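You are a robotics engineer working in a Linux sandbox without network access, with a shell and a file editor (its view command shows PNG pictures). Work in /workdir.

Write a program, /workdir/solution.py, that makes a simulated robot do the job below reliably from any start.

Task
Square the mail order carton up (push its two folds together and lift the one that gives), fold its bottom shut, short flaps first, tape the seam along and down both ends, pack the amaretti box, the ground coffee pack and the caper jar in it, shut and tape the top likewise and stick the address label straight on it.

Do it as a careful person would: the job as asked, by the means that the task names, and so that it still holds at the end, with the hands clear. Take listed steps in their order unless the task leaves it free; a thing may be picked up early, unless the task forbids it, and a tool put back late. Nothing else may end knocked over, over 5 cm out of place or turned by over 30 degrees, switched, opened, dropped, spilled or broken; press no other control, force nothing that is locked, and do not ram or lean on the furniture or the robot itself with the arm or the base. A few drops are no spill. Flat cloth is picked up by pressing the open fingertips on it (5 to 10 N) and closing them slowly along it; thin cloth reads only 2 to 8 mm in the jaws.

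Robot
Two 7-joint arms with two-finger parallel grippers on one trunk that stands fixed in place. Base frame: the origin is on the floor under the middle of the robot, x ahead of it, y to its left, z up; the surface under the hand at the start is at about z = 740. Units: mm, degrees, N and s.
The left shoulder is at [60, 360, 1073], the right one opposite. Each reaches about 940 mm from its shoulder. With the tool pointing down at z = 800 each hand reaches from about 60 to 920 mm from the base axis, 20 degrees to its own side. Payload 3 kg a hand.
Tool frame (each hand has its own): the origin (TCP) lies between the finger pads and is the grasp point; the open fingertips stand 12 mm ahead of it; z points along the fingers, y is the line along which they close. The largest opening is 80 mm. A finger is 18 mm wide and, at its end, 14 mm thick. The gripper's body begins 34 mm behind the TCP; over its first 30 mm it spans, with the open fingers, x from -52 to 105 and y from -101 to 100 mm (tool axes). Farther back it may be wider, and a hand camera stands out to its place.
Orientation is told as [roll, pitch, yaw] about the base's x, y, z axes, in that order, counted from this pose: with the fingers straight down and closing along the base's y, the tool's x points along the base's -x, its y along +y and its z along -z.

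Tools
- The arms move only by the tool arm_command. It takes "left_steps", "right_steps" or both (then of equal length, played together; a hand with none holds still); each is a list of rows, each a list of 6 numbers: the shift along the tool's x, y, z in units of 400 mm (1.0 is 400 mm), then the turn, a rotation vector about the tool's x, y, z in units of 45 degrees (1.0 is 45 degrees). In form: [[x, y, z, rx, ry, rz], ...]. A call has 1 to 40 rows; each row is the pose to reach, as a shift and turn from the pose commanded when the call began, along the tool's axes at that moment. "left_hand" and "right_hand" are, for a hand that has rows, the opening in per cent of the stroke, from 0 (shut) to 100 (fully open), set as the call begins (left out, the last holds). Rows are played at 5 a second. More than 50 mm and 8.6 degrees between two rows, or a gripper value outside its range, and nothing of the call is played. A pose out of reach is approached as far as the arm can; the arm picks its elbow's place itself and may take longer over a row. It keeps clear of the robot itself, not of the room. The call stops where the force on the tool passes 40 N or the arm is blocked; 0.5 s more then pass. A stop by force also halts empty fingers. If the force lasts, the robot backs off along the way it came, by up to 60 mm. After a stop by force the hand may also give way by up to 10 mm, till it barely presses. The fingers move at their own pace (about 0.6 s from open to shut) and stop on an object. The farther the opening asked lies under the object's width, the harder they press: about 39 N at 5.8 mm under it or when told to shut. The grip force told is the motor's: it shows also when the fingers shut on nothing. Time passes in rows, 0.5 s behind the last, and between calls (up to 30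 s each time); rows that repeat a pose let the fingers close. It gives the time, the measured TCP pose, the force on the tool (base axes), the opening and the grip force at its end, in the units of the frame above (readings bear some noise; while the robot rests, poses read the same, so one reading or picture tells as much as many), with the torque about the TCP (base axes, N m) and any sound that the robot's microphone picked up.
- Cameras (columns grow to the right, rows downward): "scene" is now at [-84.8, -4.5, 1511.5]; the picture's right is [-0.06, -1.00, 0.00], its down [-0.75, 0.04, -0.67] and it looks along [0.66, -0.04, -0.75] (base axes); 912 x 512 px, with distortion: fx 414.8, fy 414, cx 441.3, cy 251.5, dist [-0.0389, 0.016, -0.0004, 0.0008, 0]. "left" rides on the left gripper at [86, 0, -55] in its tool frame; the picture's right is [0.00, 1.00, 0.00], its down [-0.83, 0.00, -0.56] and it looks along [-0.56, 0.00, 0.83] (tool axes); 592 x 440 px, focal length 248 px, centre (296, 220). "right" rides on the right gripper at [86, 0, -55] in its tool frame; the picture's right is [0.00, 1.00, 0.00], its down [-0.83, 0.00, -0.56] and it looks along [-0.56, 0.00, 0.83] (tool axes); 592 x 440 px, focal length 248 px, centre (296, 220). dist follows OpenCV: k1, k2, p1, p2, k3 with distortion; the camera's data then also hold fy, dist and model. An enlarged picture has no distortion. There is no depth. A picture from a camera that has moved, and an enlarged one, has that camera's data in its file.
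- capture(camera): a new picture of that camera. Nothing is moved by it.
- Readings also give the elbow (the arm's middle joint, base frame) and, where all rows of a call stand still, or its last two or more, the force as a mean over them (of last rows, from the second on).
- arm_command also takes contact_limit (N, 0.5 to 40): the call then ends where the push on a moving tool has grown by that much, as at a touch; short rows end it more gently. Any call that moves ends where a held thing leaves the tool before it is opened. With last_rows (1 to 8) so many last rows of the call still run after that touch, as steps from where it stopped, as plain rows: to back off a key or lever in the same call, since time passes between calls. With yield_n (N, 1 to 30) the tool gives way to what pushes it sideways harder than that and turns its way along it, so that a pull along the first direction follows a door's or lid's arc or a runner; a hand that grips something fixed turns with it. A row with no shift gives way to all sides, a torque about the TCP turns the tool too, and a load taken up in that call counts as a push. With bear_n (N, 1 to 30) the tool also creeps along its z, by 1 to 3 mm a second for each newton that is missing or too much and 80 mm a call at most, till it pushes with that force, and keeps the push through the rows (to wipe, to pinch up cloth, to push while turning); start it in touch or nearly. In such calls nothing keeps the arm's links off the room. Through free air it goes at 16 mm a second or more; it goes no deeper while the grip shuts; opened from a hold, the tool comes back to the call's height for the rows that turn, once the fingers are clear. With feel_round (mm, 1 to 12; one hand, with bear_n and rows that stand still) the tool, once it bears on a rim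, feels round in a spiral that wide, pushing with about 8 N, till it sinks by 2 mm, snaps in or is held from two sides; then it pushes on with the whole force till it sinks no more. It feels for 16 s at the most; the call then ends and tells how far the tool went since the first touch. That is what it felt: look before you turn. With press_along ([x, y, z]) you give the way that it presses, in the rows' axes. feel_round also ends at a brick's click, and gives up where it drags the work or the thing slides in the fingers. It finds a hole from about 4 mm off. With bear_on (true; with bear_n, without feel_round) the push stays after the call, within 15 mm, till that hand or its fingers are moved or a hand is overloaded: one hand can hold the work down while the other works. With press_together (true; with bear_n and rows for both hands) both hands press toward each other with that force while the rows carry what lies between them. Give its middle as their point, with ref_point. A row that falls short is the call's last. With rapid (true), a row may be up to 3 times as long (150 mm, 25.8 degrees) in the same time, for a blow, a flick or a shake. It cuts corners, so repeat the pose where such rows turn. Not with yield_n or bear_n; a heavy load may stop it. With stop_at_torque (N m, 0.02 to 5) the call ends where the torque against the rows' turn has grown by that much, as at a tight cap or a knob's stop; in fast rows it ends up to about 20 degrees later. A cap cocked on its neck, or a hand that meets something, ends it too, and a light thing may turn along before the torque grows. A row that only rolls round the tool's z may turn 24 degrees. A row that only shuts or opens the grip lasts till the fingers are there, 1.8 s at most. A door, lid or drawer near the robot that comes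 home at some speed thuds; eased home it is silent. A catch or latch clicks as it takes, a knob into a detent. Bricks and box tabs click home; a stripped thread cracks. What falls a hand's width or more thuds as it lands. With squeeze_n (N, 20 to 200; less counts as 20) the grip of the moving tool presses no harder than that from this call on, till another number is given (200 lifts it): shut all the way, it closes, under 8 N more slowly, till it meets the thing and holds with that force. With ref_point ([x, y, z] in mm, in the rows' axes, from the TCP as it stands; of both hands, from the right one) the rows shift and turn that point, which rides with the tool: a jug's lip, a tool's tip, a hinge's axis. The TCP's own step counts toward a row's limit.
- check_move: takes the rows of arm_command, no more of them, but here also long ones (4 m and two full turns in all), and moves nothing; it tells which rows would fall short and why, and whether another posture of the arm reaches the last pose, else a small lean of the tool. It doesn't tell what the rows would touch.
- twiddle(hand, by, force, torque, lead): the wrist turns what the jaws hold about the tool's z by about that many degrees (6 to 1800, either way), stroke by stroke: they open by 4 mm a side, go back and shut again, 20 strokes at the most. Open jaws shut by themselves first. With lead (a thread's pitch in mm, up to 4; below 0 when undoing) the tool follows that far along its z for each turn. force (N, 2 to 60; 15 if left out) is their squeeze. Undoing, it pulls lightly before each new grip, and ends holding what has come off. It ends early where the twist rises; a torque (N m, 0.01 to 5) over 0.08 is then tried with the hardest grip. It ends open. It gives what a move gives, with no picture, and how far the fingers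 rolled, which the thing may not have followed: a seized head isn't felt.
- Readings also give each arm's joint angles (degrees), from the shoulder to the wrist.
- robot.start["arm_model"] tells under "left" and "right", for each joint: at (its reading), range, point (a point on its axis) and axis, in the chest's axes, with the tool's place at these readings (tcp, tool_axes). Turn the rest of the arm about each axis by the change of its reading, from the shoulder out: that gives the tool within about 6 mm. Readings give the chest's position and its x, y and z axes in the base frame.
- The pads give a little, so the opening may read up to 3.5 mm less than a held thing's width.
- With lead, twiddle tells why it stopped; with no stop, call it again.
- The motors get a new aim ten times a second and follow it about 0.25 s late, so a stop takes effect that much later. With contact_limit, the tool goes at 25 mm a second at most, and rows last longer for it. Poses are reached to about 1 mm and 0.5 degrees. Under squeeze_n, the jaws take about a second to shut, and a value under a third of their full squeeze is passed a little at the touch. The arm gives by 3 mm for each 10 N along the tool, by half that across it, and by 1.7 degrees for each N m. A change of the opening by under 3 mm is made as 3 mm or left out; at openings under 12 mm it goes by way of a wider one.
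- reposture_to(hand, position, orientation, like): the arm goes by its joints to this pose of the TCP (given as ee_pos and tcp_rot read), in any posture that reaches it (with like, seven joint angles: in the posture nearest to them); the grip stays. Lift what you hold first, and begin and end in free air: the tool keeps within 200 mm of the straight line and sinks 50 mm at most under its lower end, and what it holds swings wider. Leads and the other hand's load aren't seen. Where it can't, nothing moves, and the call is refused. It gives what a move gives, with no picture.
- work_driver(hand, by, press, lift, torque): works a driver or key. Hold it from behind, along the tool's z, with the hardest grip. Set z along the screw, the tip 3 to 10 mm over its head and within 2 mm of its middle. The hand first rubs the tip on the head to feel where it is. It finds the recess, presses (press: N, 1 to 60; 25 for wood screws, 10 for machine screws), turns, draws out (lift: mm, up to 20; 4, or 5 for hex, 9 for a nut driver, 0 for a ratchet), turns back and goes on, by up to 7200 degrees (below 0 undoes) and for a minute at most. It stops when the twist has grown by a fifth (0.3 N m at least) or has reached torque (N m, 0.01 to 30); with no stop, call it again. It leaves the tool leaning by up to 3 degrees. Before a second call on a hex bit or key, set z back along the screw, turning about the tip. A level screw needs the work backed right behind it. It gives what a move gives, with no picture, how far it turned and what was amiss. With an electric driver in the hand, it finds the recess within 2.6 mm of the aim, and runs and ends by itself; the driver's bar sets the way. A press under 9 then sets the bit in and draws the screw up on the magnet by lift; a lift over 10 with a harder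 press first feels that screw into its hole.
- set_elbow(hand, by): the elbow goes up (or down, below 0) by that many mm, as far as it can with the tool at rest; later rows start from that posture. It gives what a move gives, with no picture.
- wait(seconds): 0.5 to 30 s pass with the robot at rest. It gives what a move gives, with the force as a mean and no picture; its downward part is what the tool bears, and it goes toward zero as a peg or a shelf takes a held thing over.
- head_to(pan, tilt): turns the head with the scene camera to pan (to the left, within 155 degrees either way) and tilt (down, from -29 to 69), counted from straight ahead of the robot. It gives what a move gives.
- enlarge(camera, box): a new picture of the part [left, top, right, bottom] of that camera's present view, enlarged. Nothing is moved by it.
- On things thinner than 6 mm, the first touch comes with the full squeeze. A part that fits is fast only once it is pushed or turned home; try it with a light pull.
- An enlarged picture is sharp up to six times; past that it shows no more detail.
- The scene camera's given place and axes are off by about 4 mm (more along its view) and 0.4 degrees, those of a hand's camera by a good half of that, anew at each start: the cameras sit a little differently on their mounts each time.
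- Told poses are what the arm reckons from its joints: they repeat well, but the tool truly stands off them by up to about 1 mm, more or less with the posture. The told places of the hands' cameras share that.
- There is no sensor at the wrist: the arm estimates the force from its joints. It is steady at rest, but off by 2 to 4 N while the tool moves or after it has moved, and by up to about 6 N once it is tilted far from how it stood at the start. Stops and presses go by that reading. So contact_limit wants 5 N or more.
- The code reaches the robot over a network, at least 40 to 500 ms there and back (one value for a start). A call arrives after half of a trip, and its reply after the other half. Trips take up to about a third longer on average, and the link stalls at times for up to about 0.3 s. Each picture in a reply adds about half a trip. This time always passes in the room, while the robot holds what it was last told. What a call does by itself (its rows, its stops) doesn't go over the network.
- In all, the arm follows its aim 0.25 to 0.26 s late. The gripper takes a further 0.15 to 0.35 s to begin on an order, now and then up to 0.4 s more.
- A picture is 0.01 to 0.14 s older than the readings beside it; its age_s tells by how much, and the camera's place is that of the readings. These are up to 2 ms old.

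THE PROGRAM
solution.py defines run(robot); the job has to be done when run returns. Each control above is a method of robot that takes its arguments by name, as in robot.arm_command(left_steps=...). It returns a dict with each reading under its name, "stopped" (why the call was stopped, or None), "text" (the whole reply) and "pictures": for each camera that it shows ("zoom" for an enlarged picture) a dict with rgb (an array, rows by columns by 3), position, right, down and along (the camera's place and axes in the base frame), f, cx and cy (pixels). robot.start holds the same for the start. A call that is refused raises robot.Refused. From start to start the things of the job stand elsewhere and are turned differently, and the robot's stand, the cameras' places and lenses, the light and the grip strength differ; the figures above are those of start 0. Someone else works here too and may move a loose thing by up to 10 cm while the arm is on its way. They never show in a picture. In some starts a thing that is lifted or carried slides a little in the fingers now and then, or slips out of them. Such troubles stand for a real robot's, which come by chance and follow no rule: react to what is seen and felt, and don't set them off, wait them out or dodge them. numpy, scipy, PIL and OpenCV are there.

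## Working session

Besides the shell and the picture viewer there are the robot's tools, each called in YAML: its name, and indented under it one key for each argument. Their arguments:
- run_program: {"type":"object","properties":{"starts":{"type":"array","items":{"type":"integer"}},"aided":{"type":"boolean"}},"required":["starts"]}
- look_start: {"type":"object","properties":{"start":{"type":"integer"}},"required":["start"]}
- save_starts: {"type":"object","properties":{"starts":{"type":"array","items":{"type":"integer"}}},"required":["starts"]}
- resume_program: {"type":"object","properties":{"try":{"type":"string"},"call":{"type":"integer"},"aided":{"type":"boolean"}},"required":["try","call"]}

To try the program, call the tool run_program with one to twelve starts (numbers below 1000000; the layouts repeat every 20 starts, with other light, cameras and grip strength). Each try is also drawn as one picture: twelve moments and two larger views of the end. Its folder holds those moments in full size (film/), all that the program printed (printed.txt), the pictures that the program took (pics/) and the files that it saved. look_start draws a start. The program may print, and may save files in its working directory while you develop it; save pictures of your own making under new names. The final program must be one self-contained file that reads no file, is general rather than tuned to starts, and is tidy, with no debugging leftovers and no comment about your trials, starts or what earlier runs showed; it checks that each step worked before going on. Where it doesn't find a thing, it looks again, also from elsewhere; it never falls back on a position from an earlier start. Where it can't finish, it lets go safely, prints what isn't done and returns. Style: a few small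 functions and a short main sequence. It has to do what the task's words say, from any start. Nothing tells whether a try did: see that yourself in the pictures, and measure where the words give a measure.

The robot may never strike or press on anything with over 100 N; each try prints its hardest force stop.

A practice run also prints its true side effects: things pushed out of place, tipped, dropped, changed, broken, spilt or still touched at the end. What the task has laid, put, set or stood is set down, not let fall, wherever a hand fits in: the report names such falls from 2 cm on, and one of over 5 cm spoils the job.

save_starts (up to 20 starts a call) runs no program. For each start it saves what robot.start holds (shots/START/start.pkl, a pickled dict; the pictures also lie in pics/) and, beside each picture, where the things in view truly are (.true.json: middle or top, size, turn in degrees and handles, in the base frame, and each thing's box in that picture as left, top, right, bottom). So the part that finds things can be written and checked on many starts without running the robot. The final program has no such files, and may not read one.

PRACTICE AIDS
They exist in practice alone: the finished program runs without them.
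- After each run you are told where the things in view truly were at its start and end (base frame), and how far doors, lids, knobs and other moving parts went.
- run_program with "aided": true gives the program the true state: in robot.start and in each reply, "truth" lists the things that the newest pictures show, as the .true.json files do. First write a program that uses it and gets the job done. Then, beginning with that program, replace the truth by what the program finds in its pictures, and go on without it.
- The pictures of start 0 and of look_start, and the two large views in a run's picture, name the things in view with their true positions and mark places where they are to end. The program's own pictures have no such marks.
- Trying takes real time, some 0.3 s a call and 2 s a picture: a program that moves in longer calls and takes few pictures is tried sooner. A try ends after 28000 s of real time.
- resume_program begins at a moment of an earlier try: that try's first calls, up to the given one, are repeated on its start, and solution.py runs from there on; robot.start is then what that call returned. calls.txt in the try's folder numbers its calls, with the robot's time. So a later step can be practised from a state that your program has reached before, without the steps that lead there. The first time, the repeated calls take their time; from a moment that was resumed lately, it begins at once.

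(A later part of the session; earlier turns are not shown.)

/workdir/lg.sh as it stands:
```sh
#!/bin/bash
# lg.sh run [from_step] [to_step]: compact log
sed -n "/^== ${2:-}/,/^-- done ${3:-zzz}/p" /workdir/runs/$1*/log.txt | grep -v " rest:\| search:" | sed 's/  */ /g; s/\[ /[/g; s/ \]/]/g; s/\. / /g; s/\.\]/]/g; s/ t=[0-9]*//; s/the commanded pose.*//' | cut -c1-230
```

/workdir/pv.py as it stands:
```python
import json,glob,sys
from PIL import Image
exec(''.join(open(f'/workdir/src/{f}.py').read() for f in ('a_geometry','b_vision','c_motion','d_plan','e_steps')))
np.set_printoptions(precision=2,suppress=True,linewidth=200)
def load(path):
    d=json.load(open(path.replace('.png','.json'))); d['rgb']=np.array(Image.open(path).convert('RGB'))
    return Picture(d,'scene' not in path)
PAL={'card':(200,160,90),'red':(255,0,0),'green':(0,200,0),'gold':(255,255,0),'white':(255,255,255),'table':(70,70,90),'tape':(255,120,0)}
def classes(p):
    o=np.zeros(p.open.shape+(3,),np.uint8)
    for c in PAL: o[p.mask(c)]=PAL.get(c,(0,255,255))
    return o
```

```bash
cd /workdir; ./lg.sh 062_start0 tape_bottom | head -90
```

```text
== tape_bottom
[130] picture right bbf=42 btf=2 bw=92 fbf=43 ftf=1 lbf=101 ltf=-1 lw=87 rbf=102 rw=87 C[553.5 -171.5 871] yaw 14.2 
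 saw carton (553.5 -170.0 14.3) [87 102.6 44.7] match 0.96
[132] hold_long_flaps:998 l p[484.5 -188.1 1012.3] r[0 0 14] F[0.4 -0.5 0.6] T[1 -6 -4] o80.1 g0 e1271 
[133] hold_long_flaps:999 l p[484.9 -188.1 982.9] r[0 0 14] F[1.8 -0.2 0.1] T[-20 17 15] o80.1 g0 e1261 
[134] hold_long_flaps:1002 l p[485 -188.1 979.4] r[0 0 14] F[1.7 0.4 2.1] T[-35 -10 6] o64.1 g0 e1261 
[135] hold_long_flaps:1002 l p[485 -188.9 972.5] r[0 0 14] F[0.5 0.2 3.8] T[-15 -1 -2] o50.8 g0 e1258 
[136] hold_long_flaps:1002 l p[485.2 -188.4 964.6] r[0 0 14] F[2.1 -0.5 5.5] T[-3 -8 -9] o41.7 g0 e1256 
[137] hold_long_flaps:1002 l p[485.2 -188.9 955.1] r[0 0 14] F[1.4 -0.9 7.3] T[-23 -9 -6] o35.5 g0 e1253 
[138] hold_long_flaps:1002 l p[485.3 -189 942.6] r[0 0 14] F[0.6 1.7 8.8] T[-31 4 17] o32.0 g0 e1249 
[139] hold_long_flaps:1003 r p[625.9 -325.9 1116.2] r[0 0 105] F[-0.2 -2.1 -0.2] T[34 -14 6] o80.1 g0 e1385 
[140] picture right bbf=88 btf=1 bw=92 fbf=89 ftf=1 lbf=97 ltf=-1 lw=87 rbf=97 rw=87 C[553.5 -171 871] yaw 14.0 
 held at (550.5 -167.8 13.7) match 0.92
[142] picture right bbf=89 btf=1 bw=92 fbf=89 ftf=1 lbf=97 lw=87 rbf=97 rtf=1 rw=87 C[553 -170 871] yaw 13.9 
 saw tape gun (630.1 -574.9 21.4) match 0.39
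[143] take_gun:979 r p[601.3 -604.1 830.3] r[0 -18 22] F[0.6 -2 -0.2] T[39 -11 7] o52.0 g0 e1316 
[144] take_gun:980 r p[600.3 -604.2 769.5] r[0 -18 22] F[0.9 -1.6 0.2] T[27 -1 9] o52.0 g0 e1280 
[145] take_gun:981 r p[600.1 -603.7 769.7] r[0 -18 22] F[1.6 -2 0.4] T[45 10 0] o21.9 g39 e1280 
[146] picture right bbf=89 btf=1 bw=92 fbf=89 ftf=1 lbf=97 lw=87 rbf=97 rw=87 C[552.5 -170 871] yaw 14.0 
 shows red 1.00 (10)
[147] run_tape:1030 r p[600.1 -604.4 829.5] r[0 -18 22] F[2 -2 -3.5] T[19 39 7] o21.9 g39 e1317 
[148] run_tape:1031 r p[600.3 -604 1029.6] r[0 -18 22] F[0.4 -2 -4.9] T[22 16 0] o21.9 g39 e1381 
[149] run_tape:1032 r p[727.3 -124.3 1064.3] r[2 72 -74] F[-2.2 0.7 -4.7] T[18 -4 -15] o21.9 g39 e1269 
[150] feel:1024 r p[712.1 -128.8 1064.8] r[0 72 -76] F[-1.7 1.3 -4.4] T[10 -23 -8] o21.9 g38 e1283 
[151] feel:1024 r p[710.5 -129.1 1064.9] r[0 72 -75] F[-1.6 1.1 -4.2] T[8 -2 -18] o21.9 g39 e1283 
[152] feel:1024 r p[708.7 -129.6 1065] r[0 72 -76] F[-1.4 0.5 -4.1] T[19 -10 -23] o21.9 g39 e1286 
[153] feel:1024 r p[707.9 -129.3 1064.5] r[0 72 -76] F[-0.9 0.7 -5.2] T[20 -9 -11] o21.9 g39 e1286 
[154] feel:1024 r p[706.4 -129.9 1064.9] r[1 72 -75] F[-0.2 0.6 -4.7] T[24 -25 -19] o21.9 g39 e1287 
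[155] feel:1024 r p[704.8 -130.4 1064.6] r[2 72 -74] F[0.7 0.9 -3.5] T[18 -56 -30] o21.9 g38 e1288 
[156] feel:1024 r p[704.2 -131 1064.9] r[3 72 -73] F[1.5 1.8 -3.4] T[19 -75 -21] o21.9 g38 e1291 
[157] run_tape:1034 r p[657 -142.5 1132.2] r[30 69 -48] F[-1.4 0.7 -5.2] T[14 -1 -15] o21.9 g38 e1345 
[158] feel:1024 r p[655.9 -143 1131.7] r[30 69 -48] F[-1.5 2.2 -4.1] T[2 -3 -14] o21.9 g38 e1345 
[159] feel:1024 r p[657 -142.8 1130.2] r[30 69 -48] F[-2.4 1.1 -4] T[15 -1 -23] o21.9 g39 e1344 
[160] feel:1024 r p[656.7 -142.6 1129] r[30 69 -48] F[-2.4 1.3 -2.6] T[-6 1 -21] o21.9 g39 e1344 
[161] feel:1024 r p[656.7 -142.3 1127.8] r[30 69 -48] F[-3.1 1.5 -3.7] T[-2 1 -26] o21.9 g39 e1344 
[162] feel:1024 r p[657.6 -142.2 1125.8] r[30 69 -48] F[-2.8 1.4 -4.9] T[19 15 -38] o21.9 g39 e1342 
[163] feel:1024 r p[657.5 -142.1 1125.3] r[30 69 -48] F[-3 1.5 -3.3] T[15 7 -41] o21.9 g38 e1342 
[164] feel:1024 r p[657.3 -142.1 1125] r[30 69 -48] F[-2.7 1.1 0.9] T[21 6 -41] o21.9 g39 e1342 
[165] feel:1024 r p[657.8 -142.2 1124.9] r[30 70 -48] F[-3.2 0.8 6.5] T[25 22 -34] o21.9 g39 e1342 
[166] run_tape:1036 r p[626.8 -150.8 1124.9] r[31 69 -46] F[-1.4 2.2 7.7] T[10 -32 -22] o21.9 g38 e1359 
[167] run_tape:1037 l p[484.3 -188.4 967.9] r[0 0 14] F[1.1 -1.1 -0.9] T[4 -8 -3] o32.5 g0 e1257 
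[168] run_tape:1038 l p[442.9 -23.2 1027.7] r[0 0 14] F[1.3 -0.4 -0.5] T[-14 15 -9] o80.1 g0 e1367 
[169] run_tape:1039 r p[475.5 -190.2 1124.8] r[35 68 -42] F[-1.2 1.9 6.8] T[20 -39 -31] o21.9 g39 e1399 
[170] run_tape:1040 l p[559.8 -76.8 989.4] r[0 -40 -76] F[2 0.4 0.9] T[-19 25 -29] o80.1 g0 e1344 
[171] run_tape:1041 l p[567.4 -105.8 953.7] r[0 -40 -76] F[1.7 0.5 1.7] T[-14 32 -21] o80.1 g0 e1314 
[172] run_tape:1042 l p[567.5 -105.5 943.3] r[0 -40 -76] F[-0.8 0.6 12] T[-28 11 -26] o80.1 g0 e1309 
[173] run_tape:1043 r p[354.4 -220.7 1081.4] r[66 51 -15] F[-2.5 3 -4.5] T[-1 1 -26] o21.9 g39 e1386 
[174] feel:1024 r p[354.5 -220.6 1081.4] r[66 51 -15] F[-2.8 3.1 -4.6] T[-2 0 -29] o21.9 g38 e1386 
[175] feel:1024 r p[355.1 -220.4 1081.5] r[66 51 -15] F[-2.6 3.2 -4.9] T[-2 2 -23] o21.9 g39 e1385 
[176] feel:1024 r p[357 -220 1080.9] r[66 52 -15] F[-3.7 2.9 -4.6] T[-2 9 -36] o21.9 g38 e1387 
[177] feel:1024 r p[358 -220.2 1081.1] r[66 52 -15] F[-5.6 0.6 -5.1] T[-17 47 -36] o21.9 g38 e1387 
[178] run_tape:1045 r p[341 -224.1 1035.1] r[70 46 -12] F[-9 -0.4 -2.9] T[-15 66 -43] o22.1 g39 e1392 
[179] run_tape:1046 r p[385.8 -213.1 1059.4] r[54 61 -26] F[-13.9 -1.5 6.5] T[-8 71 -39] o22.3 g39 e1398 
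[180] run_tape:1047 r p[368.7 -216.8 1056.4] r[55 60 -24] F[-0.5 1.3 -3.6] T[-4 8 -6] o21.9 g39 e1394 
[181] run_tape:1048 r p[359.1 -287.3 1076.7] r[55 60 -24] F[-2.7 1.5 -4.4] T[8 4 -33] o21.9 g38 e1394 
[182] run_tape:1049 l p[567.1 -86.1 966.2] r[0 -40 -76] F[1.8 1.4 -0.1] T[-26 18 -34] o80.1 g0 e1326 
[183] run_tape:1050 r p[359.7 -437.1 1136.8] r[55 60 -24] F[-1.7 2.2 -5.9] T[11 1 -2] o21.9 g38 e1399 
[185] rest-REPOSTURE:448 l p[450.1 419.6 1100] r[0 0 0] F[1.5 0.2 -1.9] T[-23 9 -10] o80.1 g0 e1389 [1 -29 -8 143 -4 66 -5] 
[186] return_gun:988 r p[600.4 -603.8 799.3] r[0 -18 21] F[0.6 -0.9 -3.3] T[12 22 -2] o21.9 g38 e1300 
[187] return_gun:989 r p[600.4 -604.3 769.7] r[0 -18 21] F[0.6 -2.4 -3.1] T[21 15 10] o21.9 g39 e1282 
[188] return_gun:990 r p[600.5 -603.9 769.7] r[0 -18 21] F[1.8 -1 0.3] T[24 18 4] o52.0 g0 e1282 
[189] return_gun:991 r p[599.9 -603.7 829.4] r[0 -18 21] F[1.1 -0.7 0] T[15 4 -3] o52.0 g0 e1317 
[192] picture right bbf=90 btf=0 bw=92 fbf=90 ftf=1 lbf=94 lw=87 rbf=94 rw=87 C[554 -167.5 871] yaw 14.8 
 saw carton (554.5 -166.0 14.9) [86.4 88.8 85.9] match 0.98
[193] picture right bbf=90 btf=0 bw=92 fbf=90 ftf=1 lbf=94 lw=87 rbf=94 rw=87 C[554 -167.5 871] yaw 14.8 
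 shows tape 1.00 (82)
[194] is_taped:1061 r p[448.2 -194 1076.5] r[0 0 15] F[0.4 -1.4 -1] T[25 12 5] o52.0 g0 e1392 
[195] picture right bbf=90 btf=0 bw=92 fbf=90 ftf=1 lbf=94 lw=87 rbf=94 rtf=1 rw=87 C[554 -167.5 871] yaw 14.8 
 shows tape 1.00 (82)
 shows tape 1.00 (20)
[196] is_taped:1061 r p[661.2 -136.5 1076.5] r[0 0 -165] F[0.2 0.9 -0.2] T[-5 -5 -10] o52.0 g0 e1352 
[197] picture right bbf=90 btf=0 bw=92 fbf=90 ftf=1 lbf=94 ltf=-1 lw=87 rbf=94 rw=87 C[554 -167.5 871] yaw 14.8 
 shows tape 0.79 (65)
 shows tape 0.20 (4)
!! TROUBLE <run_path>.Trouble: the tape does not cover the seam and both ends
[198] picture scene bbf=90 btf=0 bw=92 fbf=90 ftf=1 lbf=94 ltf=-1 lw=87 rbf=94 rw=87 C[554 -167.5 871] yaw 14.8 
[199] let_go:455 l p[450.1 420 1099.9] r[0 0 0] F[1 0 -1.5] T[-12 -6 0] o80.1 g0 e1390 
[200] let_go:456 l p[449.8 419.6 1159.9] r[0 0 0] F[2.4 1.1 0] T[-31 8 -7] o80.1 g0 e1387 
[201] let_go:455 r p[661.1 -136.7 1076.5] r[0 0 -165] F[0.6 0.7 0.2] T[0 -6 -5] o63.9 g0 e1352 
[202] let_go:456 r p[660.7 -136.3 1137] r[0 0 -165] F[0.9 0.1 -0.8] T[13 2 2] o63.9 g0 e1356 
[206] picture right bbf=90 btf=0 bw=92 fbf=90 ftf=1 lbf=94 lw=87 rbf=94 rtf=1 rw=87 C[554 -167.5 871] yaw 14.8 
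 saw carton (553.8 -166.5 15.1) [87 104.4 88] match 0.98
[208] hold_long_flaps:998 l p[485.2 -184.8 1013] r[0 0 15] F[2.1 -1.5 -1.2] T[-2 21 15] o80.1 g0 e1307 
[209] hold_long_flaps:999 l p[484.9 -184.9 983.3] r[0 0 15] F[3.1 0.4 0.7] T[-24 12 7] o80.1 g0 e1300 
[210] hold_long_flaps:1002 l p[485.1 -184.7 980.1] r[0 0 15] F[2.7 1.2 0.4] T[-31 4 -20] o63.9 g0 e1300 
[211] hold_long_flaps:1002 l p[485.3 -184.9 971.7] r[0 0 15] F[2 1.3 -0.3] T[-26 8 -8] o51.0 g0 e1297 
[212] hold_long_flaps:1002 l p[484.8 -184.8 962.3] r[0 0 15] F[2.2 1.1 0.3] T[-38 5 1] o42.0 g0 e1295 
[213] hold_long_flaps:1002 l p[485.5 -184.9 951.8] r[0 0 15] F[1.1 1.1 0.8] T[-34 5 6] o36.0 g0 e1292 
[214] hold_long_flaps:1002 l p[485.6 -185.3 941.4] r[0 0 15] F[1.7 0 3.9] T[-13 4 1] o33.0 g0 e1289 
[215] hold_long_flaps:1003 r p[627.6 -322.1 1117.2] r[0 0 105] F[0.2 -1 -1.3] T[16 -8 -7] o63.9 g0 e1385 
```

View /workdir/runs/062_start0/film.png

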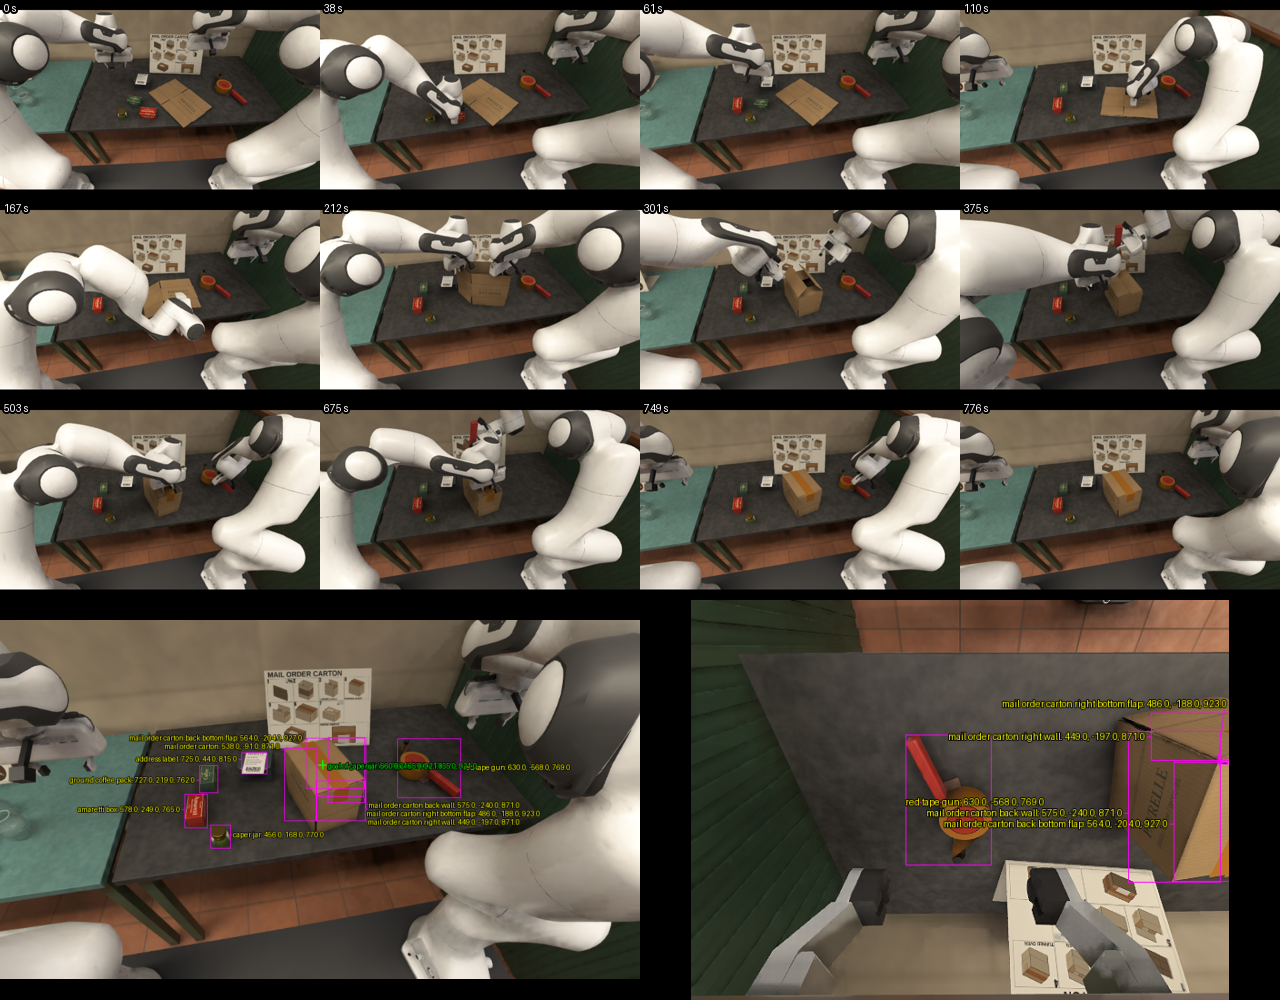

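```bash
cd /workdir && cat mont.py t2.py; grep -n "shows tape\|picture right" runs/062_start3/log.txt | cut -c1-60 | tail -32; grep -n -B1 "shows tape" runs/062_start2/log.txt | cut -c1-60; grep -B1 "shows tape" runs/062_start0/log.txt | cut -c1-50
```

```text
import sys
from PIL import Image, ImageDraw
# mont.py out cols width files...
out,cols,w=sys.argv[1],int(sys.argv[2]),int(sys.argv[3]); fs=sys.argv[4:]
ims=[Image.open(f).convert('RGB') for f in fs]
ims=[i.resize((w,int(i.height*w/i.width)),Image.LANCZOS) for i in ims]
rows=[ims[i:i+cols] for i in range(0,len(ims),cols)]
H=sum(max(i.height for i in r) for r in rows)
W=Image.new('RGB',(cols*w,H)); y=0; k=0
for r in rows:
    for j,i in enumerate(r):
        W.paste(i,(j*w,y)); ImageDraw.Draw(W).text((j*w+3,y+2),fs[k].split('/')[-1],fill=(255,255,0)); k+=1
    y+=max(i.height for i in r)
W.save(out)
exec(open('pv.py').read())
ims=[]
for f in sys.argv[1:]:
    p=load(f); ims.append(np.vstack([np.array(Image.open(f).convert('RGB')),classes(p)]))
Image.fromarray(np.hstack(ims)).save('v/m.png')
143:[113] picture right bbf=-1 btf=0 bw=92 fbf=-1 ftf=0 lbf=
152:[121] picture right bbf=43 btf=0 bw=92 fbf=43 ftf=0 lbf=
157:[123] picture right bbf=43 btf=0 bw=92 fbf=43 ftf=0 lbf=
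168:[133] picture right bbf=90 btf=0 bw=92 fbf=90 ftf=1 lbf=
171:[135] picture right bbf=90 btf=0 bw=92 fbf=90 ftf=1 lbf=
176:[139] picture right bbf=90 btf=0 bw=92 fbf=90 ftf=1 lbf=
224:[186] picture right bbf=90 btf=0 bw=92 fbf=90 ftf=1 lbf=
226:[187] picture right bbf=90 btf=0 bw=92 fbf=90 ftf=1 lbf=
227:   shows tape 1.00 (82)
229:[189] picture right bbf=90 btf=0 bw=92 fbf=90 ftf=1 lbf=
230:   shows tape 1.00 (82)
231:   shows tape 0.00 (0)
233:[191] picture right bbf=90 btf=0 bw=92 fbf=90 ftf=1 lbf=
234:   shows tape 0.87 (71)
235:   shows tape 1.00 (20)
245:[200] picture right bbf=90 btf=0 bw=92 fbf=90 ftf=1 lbf=
256:[210] picture right bbf=90 btf=1 bw=92 fbf=90 ftf=1 lbf=
259:[212] picture right bbf=90 btf=1 bw=92 fbf=90 ftf=1 lbf=
264:[216] picture right bbf=90 btf=1 bw=92 fbf=90 lbf=90 lw=
316:[267] picture right bbf=90 btf=1 bw=92 fbf=90 ftf=1 lbf=
318:[268] picture right bbf=90 btf=1 bw=92 fbf=90 ftf=1 lbf=
319:   shows tape 1.00 (82)
321:[270] picture right bbf=90 btf=1 bw=92 fbf=90 ftf=1 lbf=
322:   shows tape 1.00 (82)
323:   shows tape 0.00 (0)
325:[272] picture right bbf=90 btf=1 bw=92 fbf=90 ftf=1 lbf=
326:   shows tape 0.90 (74)
327:   shows tape 1.00 (20)
337:[281] picture right bbf=90 btf=1 bw=92 fbf=90 ftf=1 lbf=
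348:[291] picture right bbf=90 btf=1 bw=92 fbf=90 ftf=1 lbf=
351:[293] picture right bbf=90 btf=1 bw=92 fbf=90 ftf=1 lbf=
356:[297] picture right bbf=90 btf=1 bw=92 fbf=90 lbf=90 lw=
285-[237] picture right bbf=90 btf=0 bw=92 fbf=90 ftf=1 lbf=
286:   shows tape 1.00 (82)
--
288-[239] picture right bbf=90 btf=0 bw=92 fbf=90 ftf=1 lbf=
289:   shows tape 1.00 (82)
290:   shows tape 1.00 (20)
--
292-[241] picture right bbf=90 btf=0 bw=92 fbf=90 ftf=1 lbf=
293:   shows tape 0.71 (58)
294:   shows tape 1.00 (20)
--
516-[431] picture right bbf=90 btf=90 bw=92 fbf=90 ftf=90 lb
517:   shows tape 1.00 (82)
--
519-[433] picture right bbf=90 btf=90 bw=92 fbf=90 ftf=90 lb
520:   shows tape 1.00 (82)
521:   shows tape 0.00 (0)
--
523-[435] picture right bbf=90 btf=90 bw=92 fbf=90 ftf=90 lt
524:   shows tape 0.56 (46)
525:   shows tape 1.00 (20)
[193] picture right bbf=90 btf=0 bw=92 fbf=90 ftf=
   shows tape 1.00 (82)
--
[195] picture right bbf=90 btf=0 bw=92 fbf=90 ftf=
   shows tape 1.00 (82)
   shows tape 1.00 (20)
--
[197] picture right bbf=90 btf=0 bw=92 fbf=90 ftf=
   shows tape 0.79 (65)
   shows tape 0.20 (4)
--
[270] picture right bbf=90 btf=0 bw=92 fbf=90 ftf=
   shows tape 1.00 (82)
--
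[272] picture right bbf=90 btf=0 bw=92 fbf=90 ftf=
   shows tape 1.00 (82)
   shows tape 1.00 (20)
--
[274] picture right bbf=90 btf=0 bw=92 fbf=90 ftf=
   shows tape 0.79 (65)
   shows tape 0.05 (1)
--
[346] picture right bbf=90 btf=1 bw=92 fbf=90 ftf=
   shows tape 1.00 (82)
--
[348] picture right bbf=90 btf=1 bw=92 fbf=90 ftf=
   shows tape 1.00 (82)
   shows tape 1.00 (20)
--
[350] picture right bbf=90 btf=1 bw=92 fbf=90 ftf=
   shows tape 0.78 (64)
   shows tape 0.05 (1)
```

```bash
cd /workdir && python3 t2.py runs/062_start0/p195_right.png runs/062_start0/p197_right.png
```

```text
(no output)
```

View /workdir/v/m.png

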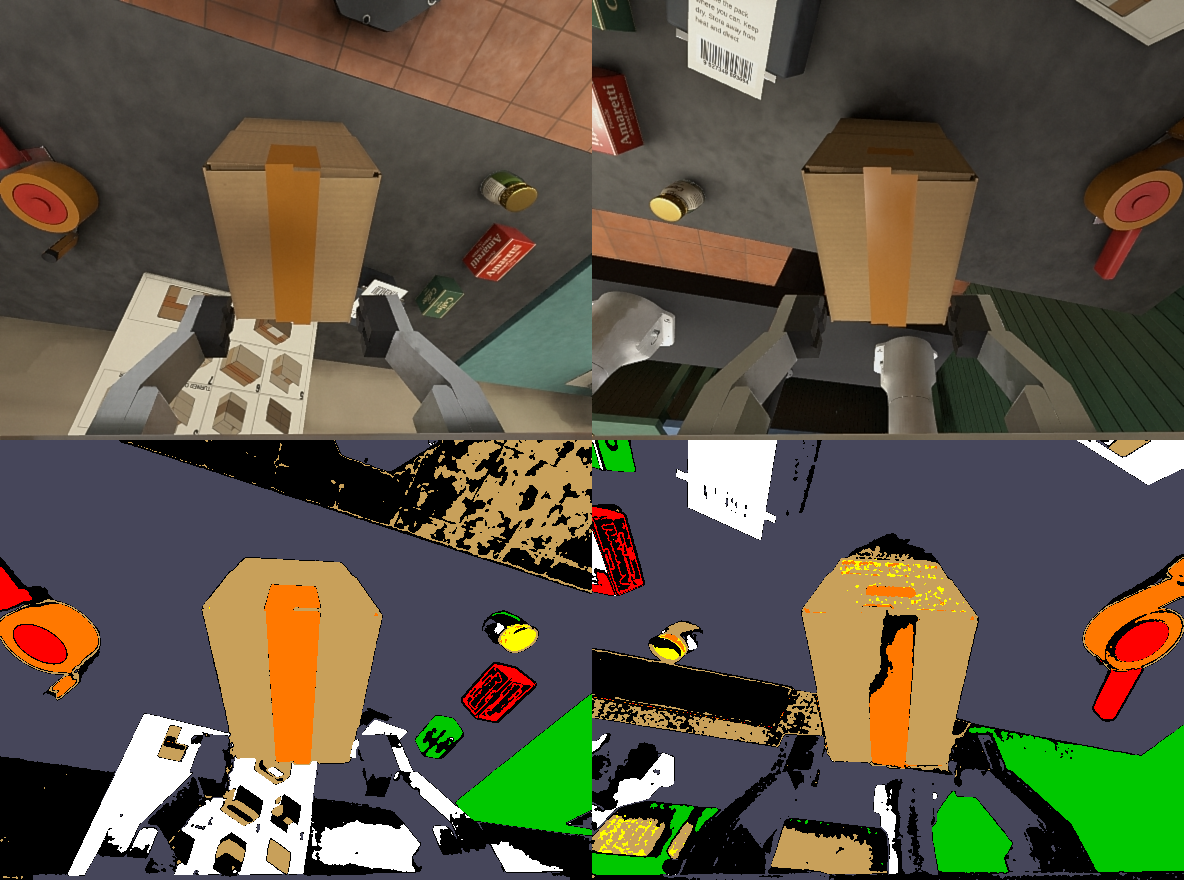

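```bash
cd /workdir && ./lg.sh 062_start3 tape_bottom | grep -v "hold_long\|let_go" | head -62; echo; ./lg.sh 062_start2 tape_top | grep -v "hold_long\|let_go" | head -120
```

```text
== tape_bottom
[123] picture right bbf=43 btf=0 bw=92 fbf=43 ftf=0 lbf=95 ltf=-1 lw=87 rbf=96 rw=87 C[552.5 -165 871] yaw 20.9 
 saw carton (553.5 -162.8 21.2) [87.6 95.1 45.4] match 0.96
[133] picture right bbf=90 btf=0 bw=92 fbf=90 ftf=1 lbf=93 ltf=-1 lw=87 I[555.0, -163.0, 921.0] -159.0 
 held at (549.5 -161.5 20.1) match 0.90
[135] picture right bbf=90 btf=0 bw=92 fbf=90 ftf=1 lbf=93 ltf=-1 lw=87 I[555.0, -163.0, 921.0] -159.0 
 saw tape gun (772.0 -619.2 -4.0) err 1.0 0.8 -0.0 match 0.45
[136] take_gun:979 r p[730.9 -633 830.3] r[0 -18 -4] F[1.6 -2.7 -1] T[28 13 8] o51.7 g0 e1242 
[137] take_gun:980 r p[730.4 -633.2 770.1] r[0 -18 -4] F[1 -0.6 -0.9] T[11 -3 4] o51.7 g0 e1207 
[138] take_gun:981 r p[731.2 -633.3 770.2] r[0 -18 -4] F[1.2 -1.2 -0.9] T[30 -23 -1] o22.1 g25 e1205 
[139] picture right bbf=90 btf=0 bw=92 fbf=90 ftf=1 lbf=93 ltf=-1 lw=87 I[555.0, -163.0, 921.0] -159.0 
 shows red 1.00 (10)
[140] run_tape:1030 r p[730.3 -632.7 829.6] r[0 -18 -4] F[1 -2.2 -2.9] T[27 33 -12] o22.1 g25 e1242 
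[141] run_tape:1031 r p[730.5 -632.5 1029.9] r[0 -18 -4] F[2.3 -1.9 -5.2] T[25 44 -10] o22.1 g25 e1319 
[142] run_tape:1032 r p[720.9 -97.5 1064.7] r[1 72 -68] F[-2.9 -6.1 -5.1] T[32 -5 -43] o22.1 g25 e1251 
[143] feel:1024 r p[706.6 -103.3 1064.9] r[0 72 -69] F[-2.9 -5.7 -5.5] T[50 3 -39] o22.1 g25 e1265 
[144] feel:1024 r p[704.6 -104.2 1065.2] r[0 72 -69] F[-3.4 -5.5 -5.4] T[44 -5 -50] o22.1 g26 e1267 
[145] feel:1024 r p[703.3 -105.1 1064.5] r[0 72 -69] F[-3.3 -6.1 -5.5] T[48 -5 -46] o22.1 g26 e1268 
[146] feel:1024 r p[701.9 -105.6 1064.4] r[0 72 -69] F[-2.5 -6.2 -5.9] T[56 -2 -36] o22.1 g25 e1270 
[147] feel:1024 r p[700.7 -106.4 1064.9] r[0 72 -69] F[-2.9 -5.7 -5.2] T[51 -16 -36] o22.1 g25 e1270 
[148] feel:1024 r p[699.7 -106.8 1065.1] r[1 72 -68] F[-2.2 -5 -5.7] T[60 -24 -40] o22.1 g25 e1272 
[149] feel:1024 r p[698 -106.9 1064.1] r[2 72 -66] F[-1 -4.4 -5.3] T[51 -47 -37] o22.1 g26 e1274 
[150] feel:1024 r p[696.8 -107.2 1065.4] r[3 72 -66] F[-0.5 -4.1 -5.5] T[61 -65 -43] o22.1 g25 e1276 
[151] feel:1024 r p[696.3 -107.8 1065.2] r[4 72 -65] F[0.1 -4 -4.8] T[72 -67 -45] o22.1 g26 e1277 
[152] run_tape:1034 r p[651.4 -125.1 1132.7] r[30 69 -41] F[-2.4 -4.1 -4.9] T[37 -7 -26] o22.1 g26 e1334 
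[153] feel:1024 r p[649.5 -125.3 1131.9] r[30 69 -41] F[-2.9 -4 -4.6] T[33 -2 -27] o22.1 g26 e1334 
[154] feel:1024 r p[650.5 -125.6 1130] r[30 69 -41] F[-2.7 -4.2 -4.8] T[31 4 -26] o22.1 g25 e1333 
[155] feel:1024 r p[650.2 -125.1 1129.1] r[30 69 -41] F[-3.3 -4.2 -4.4] T[26 0 -27] o22.1 g25 e1333 
[156] feel:1024 r p[650 -125.1 1126.7] r[30 69 -41] F[-3.4 -4.5 -4.9] T[29 -1 -30] o22.1 g26 e1334 
[157] feel:1024 r p[650.9 -125.1 1126.1] r[30 69 -41] F[-3.5 -4.7 -4.6] T[17 -5 -40] o22.1 g26 e1333 
[158] feel:1024 r p[650.5 -125 1125.3] r[30 69 -41] F[-3.6 -5 -1.1] T[14 -6 -40] o22.1 g25 e1333 
[159] feel:1024 r p[650.4 -125 1125.3] r[30 69 -40] F[-3.4 -4.9 2.5] T[13 -9 -38] o22.1 g25 e1333 
[160] run_tape:1036 r p[620.9 -136.7 1125.5] r[31 69 -40] F[-3.1 -4.7 3.2] T[52 -28 -52] o22.1 g26 e1351 
[161] run_tape:1037 l p[488.9 -188.2 966.8] r[0 0 21] F[0.4 0.6 0.9] T[-18 25 3] o32.1 g0 e1291 
[162] run_tape:1038 l p[426.7 -30.3 1026.2] r[0 0 21] F[0.3 -0.3 1.2] T[-5 18 12] o80.0 g0 e1388 
[163] run_tape:1039 r p[474.8 -192.7 1125.2] r[34 68 -37] F[-3.3 -4.5 4] T[38 -36 -48] o22.1 g25 e1397 
[164] run_tape:1040 l p[549.3 -68.4 989.3] r[0 -40 -69] F[0.6 0.4 0.3] T[1 35 -8] o80.0 g0 e1350 
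[165] run_tape:1041 l p[560.3 -96.2 953.5] r[0 -40 -69] F[1.3 0.9 0.7] T[-3 48 -2] o80.0 g0 e1322 
[166] run_tape:1042 l p[560.3 -96.5 943.6] r[0 -40 -69] F[0 1.5 13.9] T[-18 75 -5] o80.0 g0 e1316 
[167] run_tape:1043 r p[357.5 -237.8 1082.7] r[66 51 -9] F[-2.4 -5.2 -4.6] T[24 -6 -29] o22.1 g25 e1391 
[168] feel:1024 r p[357.6 -237.7 1082.7] r[66 51 -9] F[-2.5 -5.2 -4.7] T[26 -6 -30] o22.1 g26 e1391 
[169] feel:1024 r p[359.5 -236.9 1083.1] r[66 51 -9] F[-2.8 -5.3 -3.9] T[11 0 -37] o22.1 g26 e1391 
[170] feel:1024 r p[360.4 -237.1 1082.5] r[66 52 -9] F[-3.1 -5.6 -4] T[12 5 -38] o22.1 g26 e1392 
[171] feel:1024 r p[361.8 -236.3 1083] r[66 51 -9] F[-3.7 -6 -4.1] T[16 14 -49] o22.1 g25 e1392 
[172] feel:1024 r p[362.9 -235.4 1083] r[66 52 -9] F[-5.5 -6 -4.2] T[0 32 -46] o22.1 g26 e1392 
[173] run_tape:1045 r p[346.4 -241.9 1036.4] r[70 45 -6] F[-9.3 -7 -2.3] T[-21 40 -64] o22.1 g26 e1395 
[174] run_tape:1046 r p[390.3 -225.4 1060.5] r[54 61 -19] F[-13.5 -9.6 4.2] T[10 50 -66] o22.5 g26 e1399 
[175] run_tape:1047 r p[373.2 -231.3 1058.1] r[55 60 -18] F[-3.9 -5.7 -4.5] T[23 -9 -39] o22.5 g26 e1397 
[176] run_tape:1048 r p[363 -301.3 1078.9] r[55 60 -18] F[-3.1 -5.7 -5.2] T[28 -3 -39] o22.5 g25 e1395 
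[177] run_tape:1049 l p[560.3 -75.8 966.2] r[1 -40 -69] F[1.2 0.4 0.3] T[1 26 -8] o80.0 g0 e1334 
[178] run_tape:1050 r p[363.8 -451.6 1138.9] r[55 60 -18] F[-3.8 -4.8 -4.7] T[36 2 -58] o22.1 g25 e1395 
[180] return_gun:988 r p[730.6 -632.8 799.6] r[0 -18 -4] F[1.1 -1.4 -5] T[8 36 -3] o22.1 g26 e1225 
[181] return_gun:989 r p[730.2 -633 770.7] r[0 -18 -4] F[2.5 -2.1 -1.3] T[26 22 1] o22.1 g26 e1206 
[182] return_gun:990 r p[730.4 -632.8 769.7] r[0 -18 -4] F[2.3 -2 -0.1] T[27 17 7] o52.1 g0 e1204 
[183] return_gun:991 r p[730 -632.5 829.5] r[0 -18 -4] F[2.1 -2.1 -0.5] T[22 11 -9] o52.1 g0 e1241 
[186] picture right bbf=90 btf=0 bw=92 fbf=90 ftf=1 lbf=91 ltf=-1 lw=87 rbf=90 rw=87 C[552.5 -162.5 871] yaw 21.2 
 saw carton (552.8 -160.5 21.5) [87 94 87] match 0.98
[187] picture right bbf=90 btf=0 bw=92 fbf=90 ftf=1 lbf=91 ltf=-1 lw=87 rbf=90 rw=87 C[552.5 -162.5 871] yaw 21.2 
 shows tape 1.00 (82)
[188] is_taped:1061 r p[450.2 -200.4 1076.9] r[0 0 21] F[2.3 -2.8 -1.2] T[43 20 -3] o52.1 g0 e1397 
[189] picture right bbf=90 btf=0 bw=92 fbf=90 ftf=1 lbf=91 lw=87 rbf=90 rtf=0 rw=87 C[552.5 -162.5 871] yaw 21.2 
 shows tape 1.00 (82)

== tape_top
[365] picture right bbf=90 btf=47 bw=92 fbf=90 ftf=38 lbf=89 ltf=88 lw=87 rtf=88 rw=87 C[625.5 -107.5 797] yaw 3.3 
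 saw carton (626.5 -106.8 3.6) [92.4 90 43.9] match 0.97
[375] picture right bbf=90 btf=89 bw=92 fbf=90 ftf=90 lbf=89 ltf=89 lw=87 rbf=89 rtf=89 I[622.0, -109.0, 748.0] 4.0 
 held at (627.5 -106.5 3.9) match 0.92
[377] picture right bbf=90 btf=89 bw=92 fbf=90 ftf=90 lbf=89 ltf=89 lw=87 rbf=89 rtf=89 I[622.0, -109.0, 748.0] 4.0 
 saw tape gun (904.6 -473.0 2.8) match 0.41
[378] take_gun:979 r p[864.6 -490.5 828.9] r[0 -18 3] F[1.3 0.3 2.5] T[-2 13 10] o52.0 g0 e1164 
[379] take_gun:980 r p[864.5 -490.4 769.5] r[0 -18 3] F[2.2 0.7 1.6] T[-20 31 13] o52.0 g0 e1123 
[380] take_gun:981 r p[864.7 -490.6 769.6] r[0 -18 3] F[-0.2 1 4.7] T[16 58 17] o22.0 g32 e1122 
[381] picture right bbf=90 btf=89 bw=92 fbf=90 ftf=90 lbf=89 ltf=89 lw=87 rtf=89 I[622.0, -109.0, 748.0] 4.0 
 shows red 1.00 (10)
[382] run_tape:1030 r p[863.8 -491 829.1] r[0 -18 3] F[1 -0.3 -3.2] T[-19 38 -1] o22.0 g33 e1165 
[383] run_tape:1031 r p[865.2 -490.8 1028.1] r[0 -18 3] F[0.8 0 -3.8] T[-18 35 10] o22.0 g33 e1240 
[384] run_tape:1032 r p[805.6 -94.2 988.6] r[1 72 -86] F[2.5 -1.3 -3.6] T[-28 7 5] o22.0 g33 e1193 
[385] feel:1024 r p[789.3 -95.2 989.4] r[0 72 -86] F[4 -1.7 -3.7] T[-41 18 17] o22.0 g32 e1213 
[386] feel:1024 r p[787.9 -96 988.9] r[0 72 -86] F[2.9 -0.9 -3.8] T[-41 7 9] o22.0 g33 e1214 
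[387] feel:1024 r p[786.8 -95.4 989.2] r[0 72 -86] F[3.4 -1.6 -3.1] T[-44 16 17] o22.0 g33 e1216 
[388] feel:1024 r p[785.5 -96.1 989.5] r[0 72 -86] F[2.7 -1.5 -4.1] T[-37 11 5] o22.0 g33 e1218 
[389] feel:1024 r p[783.6 -95.4 989.1] r[0 72 -86] F[3.6 -0.5 -4.5] T[-31 1 16] o22.0 g32 e1218 
[390] feel:1024 r p[782.4 -95.8 989.2] r[2 72 -85] F[3.5 -2 -5.2] T[-11 -20 12] o22.0 g32 e1221 
[391] feel:1024 r p[780.9 -96.6 990.2] r[3 72 -83] F[6.6 0.2 -5.6] T[-2 -31 33] o22.0 g32 e1224 
[392] feel:1024 r p[780 -96 990.2] r[4 72 -83] F[7.2 -0.3 -4.8] T[-18 -37 28] o22.0 g33 e1225 
[393] feel:1024 r p[779.5 -96.7 990.5] r[4 72 -82] F[8.6 0.5 -4.9] T[-6 -50 31] o22.0 g32 e1226 
[394] run_tape:1034 r p[730.5 -99.1 1057.6] r[29 69 -59] F[2.7 -0.1 -4.8] T[-25 21 0] o22.0 g32 e1300 
[395] feel:1024 r p[729.2 -99.7 1056.8] r[29 69 -59] F[2 -0.7 -3.5] T[-35 11 0] o22.0 g33 e1301 
[396] feel:1024 r p[729.1 -99.5 1054.6] r[29 69 -59] F[2.3 -1.8 -3.5] T[-32 14 7] o22.0 g32 e1301 
[397] feel:1024 r p[730 -99.3 1053.1] r[29 69 -59] F[1.9 -0.9 -4.2] T[-32 15 12] o22.0 g32 e1299 
[398] feel:1024 r p[729.9 -98.9 1052.2] r[29 69 -59] F[2.8 -1 -4.2] T[-32 18 22] o22.0 g33 e1299 
[399] feel:1024 r p[730.4 -98.9 1051.3] r[29 69 -59] F[2.9 -0.4 -1.3] T[-28 13 15] o22.0 g33 e1297 
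[400] feel:1024 r p[730.1 -98.8 1051.3] r[29 69 -59] F[2.9 -0.2 2.4] T[-31 17 15] o22.0 g32 e1298 
[401] run_tape:1036 r p[697.5 -101.8 1051] r[30 69 -58] F[2.9 -1.1 1.6] T[-12 -3 4] o22.0 g32 e1321 
[402] run_tape:1037 l p[557.3 -111.1 892.5] r[0 0 4] F[-0.6 0.3 0.2] T[-1 7 1] o32.6 g0 e1266 
[403] run_tape:1038 l p[546.3 58.7 951.6] r[0 0 4] F[-1 -0.1 0.2] T[8 11 0] o80.0 g0 e1358 
[404] run_tape:1039 r p[541.8 -110.9 1051] r[34 68 -54] F[4.3 -0.3 3] T[-18 1 19] o22.0 g33 e1385 
[405] run_tape:1040 l p[651.7 -15.1 913.7] r[0 -40 -86] F[-1.6 -0.2 -1.5] T[-1 1 44] o80.0 g0 e1205 
[406] run_tape:1041 l p[652.4 -45.3 878.3] r[0 -40 -86] F[-0.4 -0.7 -0.7] T[7 22 38] o80.0 g0 e1183 
[407] run_tape:1042 l p[653.2 -45.4 869.5] r[0 -40 -86] F[-4.6 1.3 15.1] T[5 18 39] o80.0 g0 e1177 
[408] run_tape:1043 r p[416.1 -118.2 1009.2] r[66 52 -26] F[3.4 -0.3 -3.5] T[-43 28 20] o22.0 g32 e1399 
[409] feel:1024 r p[416.3 -118.3 1009.2] r[66 52 -26] F[3.3 -0.3 -3.4] T[-43 28 19] o22.0 g32 e1399 
[410] feel:1024 r p[417.6 -118.2 1009.4] r[66 51 -26] F[3.1 -0.3 -3.4] T[-46 25 17] o22.0 g32 e1398 
[411] feel:1024 r p[419.4 -118.5 1008.6] r[66 51 -26] F[2.9 0.3 -4.4] T[-37 20 21] o22.0 g32 e1399 
[412] feel:1024 r p[420.9 -118.2 1009] r[66 52 -26] F[1.9 -0.8 -2.6] T[-55 36 13] o22.0 g33 e1399 
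[413] feel:1024 r p[421.7 -118.1 1008.3] r[66 52 -26] F[1.7 -0.7 -3.4] T[-49 34 2] o22.0 g32 e1399 
[414] feel:1024 r p[423.4 -118.2 1009.1] r[66 52 -27] F[1 0 -3.9] T[-37 33 7] o22.0 g33 e1399 
[415] feel:1024 r p[424.1 -118.2 1008.3] r[66 52 -26] F[-0.1 -2.1 -4.9] T[-44 80 21] o22.0 g32 e1399 
[416] run_tape:1045 r p[406.4 -118.8 962.7] r[70 46 -22] F[-4.6 -0.9 -3.6] T[-22 89 26] o22.1 g33 e1396 
[417] run_tape:1046 r p[452.4 -115.4 986.9] r[54 61 -36] F[-9.2 -2.3 6] T[-38 106 17] o22.4 g33 e1393 
[418] run_tape:1047 r p[436.2 -117 984.2] r[55 60 -35] F[3.5 -0.2 -4] T[-43 20 18] o22.4 g32 e1395 
[419] run_tape:1048 r p[425.4 -187.2 1004.5] r[55 60 -35] F[3.4 0.5 -4.4] T[-39 24 9] o22.4 g32 e1399 
[420] run_tape:1049 l p[653.5 -25.4 891.1] r[0 -40 -86] F[-1.4 -0.5 -1.3] T[7 -1 38] o80.0 g0 e1190 
[421] run_tape:1050 r p[425.9 -337 1064.2] r[55 60 -35] F[2.1 -0.5 -4.7] T[-29 16 -2] o22.1 g33 e1399 
[423] rest-REPOSTURE:448 l p[450.4 419.6 1100.3] r[0 0 0] F[0.3 -0.9 0.6] T[17 24 -3] o80.0 g0 e1389 [2 -28 -9 142 -5 66 -5] 
[424] return_gun:988 r p[864.8 -490.2 798.6] r[0 -18 3] F[1.4 -0.5 -3.1] T[-21 49 9] o22.0 g33 e1145 
[425] return_gun:989 r p[864.4 -490.9 769.9] r[0 -18 3] F[1.7 -0.9 0] T[-1 29 10] o22.0 g33 e1125 
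[426] return_gun:990 r p[864.3 -490.5 768.7] r[0 -18 3] F[1.2 -0.6 0.9] T[-5 17 21] o52.0 g0 e1124 
[427] return_gun:991 r p[864.7 -490.3 829.1] r[0 -18 3] F[2.6 -0.6 0.5] T[-6 23 6] o52.0 g0 e1165 
[430] picture right bbf=90 btf=90 bw=92 fbf=90 ftf=90 lbf=89 ltf=90 lw=87 rtf=90 rw=87 C[625.5 -106 797] yaw 4.1 
 saw carton (626.0 -105.0 4.2) [93 94.8 85.5] match 0.98
[431] picture right bbf=90 btf=90 bw=92 fbf=90 ftf=90 lbf=89 ltf=90 lw=87 rtf=90 rw=87 C[625.5 -106 797] yaw 4.1 
 shows tape 1.00 (82)
[432] is_taped:1061 r p[516.3 -111.7 1001.7] r[0 0 4] F[1.5 0.8 0.9] T[-16 19 4] o52.0 g0 e1389 
[433] picture right bbf=90 btf=90 bw=92 fbf=90 ftf=90 lbf=89 ltf=90 lw=87 rtf=90 rw=87 C[625.5 -106 797] yaw 4.1 
 shows tape 1.00 (82)
 shows tape 0.00 (0)
[434] is_taped:1061 r p[736 -96.1 1002] r[0 0 -176] F[0.5 0.6 0.4] T[-17 13 -1] o52.0 g0 e1269 
[435] picture right bbf=90 btf=90 bw=92 fbf=90 ftf=90 ltf=90 lw=87 rbf=89 rtf=90 rw=87 C[625.5 -106 797] yaw 4.1 
 shows tape 0.56 (46)
 shows tape 1.00 (20)
!! TROUBLE <run_path>.Trouble: the tape does not cover the seam and both ends
[436] picture scene bbf=90 btf=90 bw=92 fbf=90 ftf=90 ltf=90 lw=87 rbf=89 rtf=90 rw=87 C[625.5 -106 797] yaw 4.1 
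[444] picture right bbf=90 btf=90 bw=92 fbf=90 ftf=90 lbf=89 ltf=90 lw=87 rtf=90 rw=87 C[625.5 -106 797] yaw 4.1 
 saw carton (625.8 -105.2 4.2) [92.8 94.8 92.8] match 0.98
[454] picture right bbf=90 btf=90 bw=92 fbf=90 ftf=90 lbf=89 ltf=89 lw=87 rbf=89 rtf=89 I[622.0, -106.0, 748.0] 4.0 
 held at (628.2 -103.8 4.8) match 0.94
[456] picture right bbf=90 btf=90 bw=92 fbf=90 ftf=90 lbf=89 ltf=89 lw=87 rbf=89 rtf=89 I[622.0, -106.0, 748.0] 4.0 
 saw tape gun (905.2 -471.1 3.3) match 0.41
[457] take_gun:979 r p[865.4 -489.3 829.1] r[0 -18 3] F[1.7 2 1.1] T[-34 19 6] o52.0 g0 e1163 
[458] take_gun:980 r p[865.3 -488.8 769] r[0 -18 3] F[2.1 0.4 1.5] T[-13 34 7] o52.0 g0 e1121 
[459] take_gun:981 r p[865.8 -488.8 768.7] r[0 -18 3] F[0.8 -0.4 0.3] T[-5 23 1] o22.0 g32 e1121 
[460] picture right bbf=90 btf=90 bw=92 fbf=90 ftf=90 lbf=89 ltf=89 lw=87 rtf=89 I[622.0, -106.0, 748.0] 4.0 
 shows red 1.00 (10)
[461] run_tape:1030 r p[864.8 -489.3 828.1] r[0 -18 3] F[2.2 -0.5 -4.5] T[-12 51 11] o22.0 g33 e1164 
[462] run_tape:1031 r p[864.7 -488.1 1028.1] r[0 -18 3] F[1.8 -0.4 -2.8] T[-17 61 5] o22.0 g33 e1242 
[463] run_tape:1032 r p[748.1 -399.9 1086.5] r[46 20 -31] F[1.8 0 0.9] T[-39 22 1] o0.0 g25 e1317 
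[464] tape_seam:1076 r p[748.3 -550.1 1206.4] r[46 20 -31] F[3.2 0.6 0.2] T[-29 26 12] o0.0 g25 e1252 
[465] return_gun:988 r p[866.5 -489.4 798.1] r[0 -18 3] F[1.4 0 1.6] T[-7 22 8] o0.0 g24 e1143 
[466] return_gun:989 r p[865.7 -489.6 768.4] r[0 -18 3] F[1.5 0.5 2.1] T[-18 24 6] o0.0 g24 e1122 
[467] return_gun:990 r p[865.7 -489.6 768.5] r[0 -18 3] F[1.5 0.5 2.1] T[-18 24 6] o52.0 g0 e1122 
[468] return_gun:991 r p[865.4 -489.6 828.9] r[0 -18 3] F[1.2 1.4 2] T[-26 18 9] o52.0 g0 e1164 
!! TROUBLE <run_path>.Trouble: the arm was stopped: stopped in row 12 (right hand): the held thing left the tool; 
[470] picture scene bbf=90 btf=90 bw=92 fbf=90 ftf=90 lbf=89 ltf=89 lw=87 rbf=89 rtf=89 I[622.0, -106.0, 748.0] 4.0 
[478] picture right bbf=90 btf=90 bw=92 fbf=90 ftf=90 lbf=89 ltf=89 lw=87 rtf=89 rw=87 C[625.5 -106 797] yaw 4.1 
 saw carton (626.0 -105.5 4.2) [92.5 99.6 81.8] match 0.98
[488] picture right bbf=90 btf=90 bw=92 fbf=90 ftf=90 lbf=89 ltf=89 lw=87 rbf=89 rtf=89 I[622.0, -106.0, 748.0] 4.0 
 held at (628.5 -104.5 3.9) match 0.94
[490] picture right bbf=90 btf=90 bw=92 fbf=90 ftf=90 lbf=89 ltf=89 lw=87 rbf=89 rtf=89 I[622.0, -106.0, 748.0] 4.0 
[492] picture right bbf=90 btf=90 bw=92 fbf=90 ftf=90 lbf=89 ltf=89 lw=87 rbf=89 rtf=89 I[622.0, -106.0, 748.0] 4.0 
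[494] picture right bbf=90 btf=90 bw=92 fbf=90 ftf=90 lbf=89 ltf=89 lw=87 rbf=89 rtf=89 I[622.0, -106.0, 748.0] 4.0 
[496] picture right bbf=90 btf=90 bw=92 fbf=90 ftf=90 lbf=89 ltf=89 lw=87 rbf=89 rtf=89 I[622.0, -106.0, 748.0] 4.0 
[498] picture right bbf=90 btf=90 bw=92 fbf=90 ftf=90 lbf=89 ltf=89 lw=87 rbf=89 rtf=89 I[622.0, -106.0, 748.0] 4.0 
!! TROUBLE <run_path>.Trouble: the tape gun is not to be seen
[499] picture scene bbf=90 btf=90 bw=92 fbf=90 ftf=90 lbf=89 ltf=89 lw=87 rbf=89 rtf=89 I[622.0, -106.0, 748.0] 4.0 
Traceback (most recent call last):
 File "solution.py", line 1254, in attempt
 return step(robot, *arguments)
 File "solution.py", line 1088, in tape_top
 tape_seam(robot, bench)
 ~~~~~~~~~^^^^^^^^^^^^^^
 File "solution.py", line 1072, in tape_seam
 take_gun(robot, bench)
 ~~~~~~~~^^^^^^^^^^^^^^
 File "solution.py", line 977, in take_gun
 bench.gun = search(finder, "tape gun", robot, RIGHT, bench.gun.moved(-40), 280)
 ~~~~~~^^^^^^^^^^^^^^^^^^^^^^^^^^^^^^^^^^^^^^^^^^^^^^^^^^^^^^^^^^^^^
 File "solution.py", line 1313, in search
 found = _search(finder, what, robot, hand, near, up)
 File "solution.py", line 530, in search
 raise Trouble(f"the {what} is not to be seen")
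<run_path>.Trouble: the tape gun is not to be seen
```

```bash
cd /workdir && python3 mont.py v/m.png 3 500 runs/062_start3/p189_right.png runs/062_start3/p191_right.png runs/062_start3/p270_right.png runs/062_start2/p433_right.png runs/062_start2/p435_right.png runs/062_start0/p350_right.png
```

```text
(no output)
```

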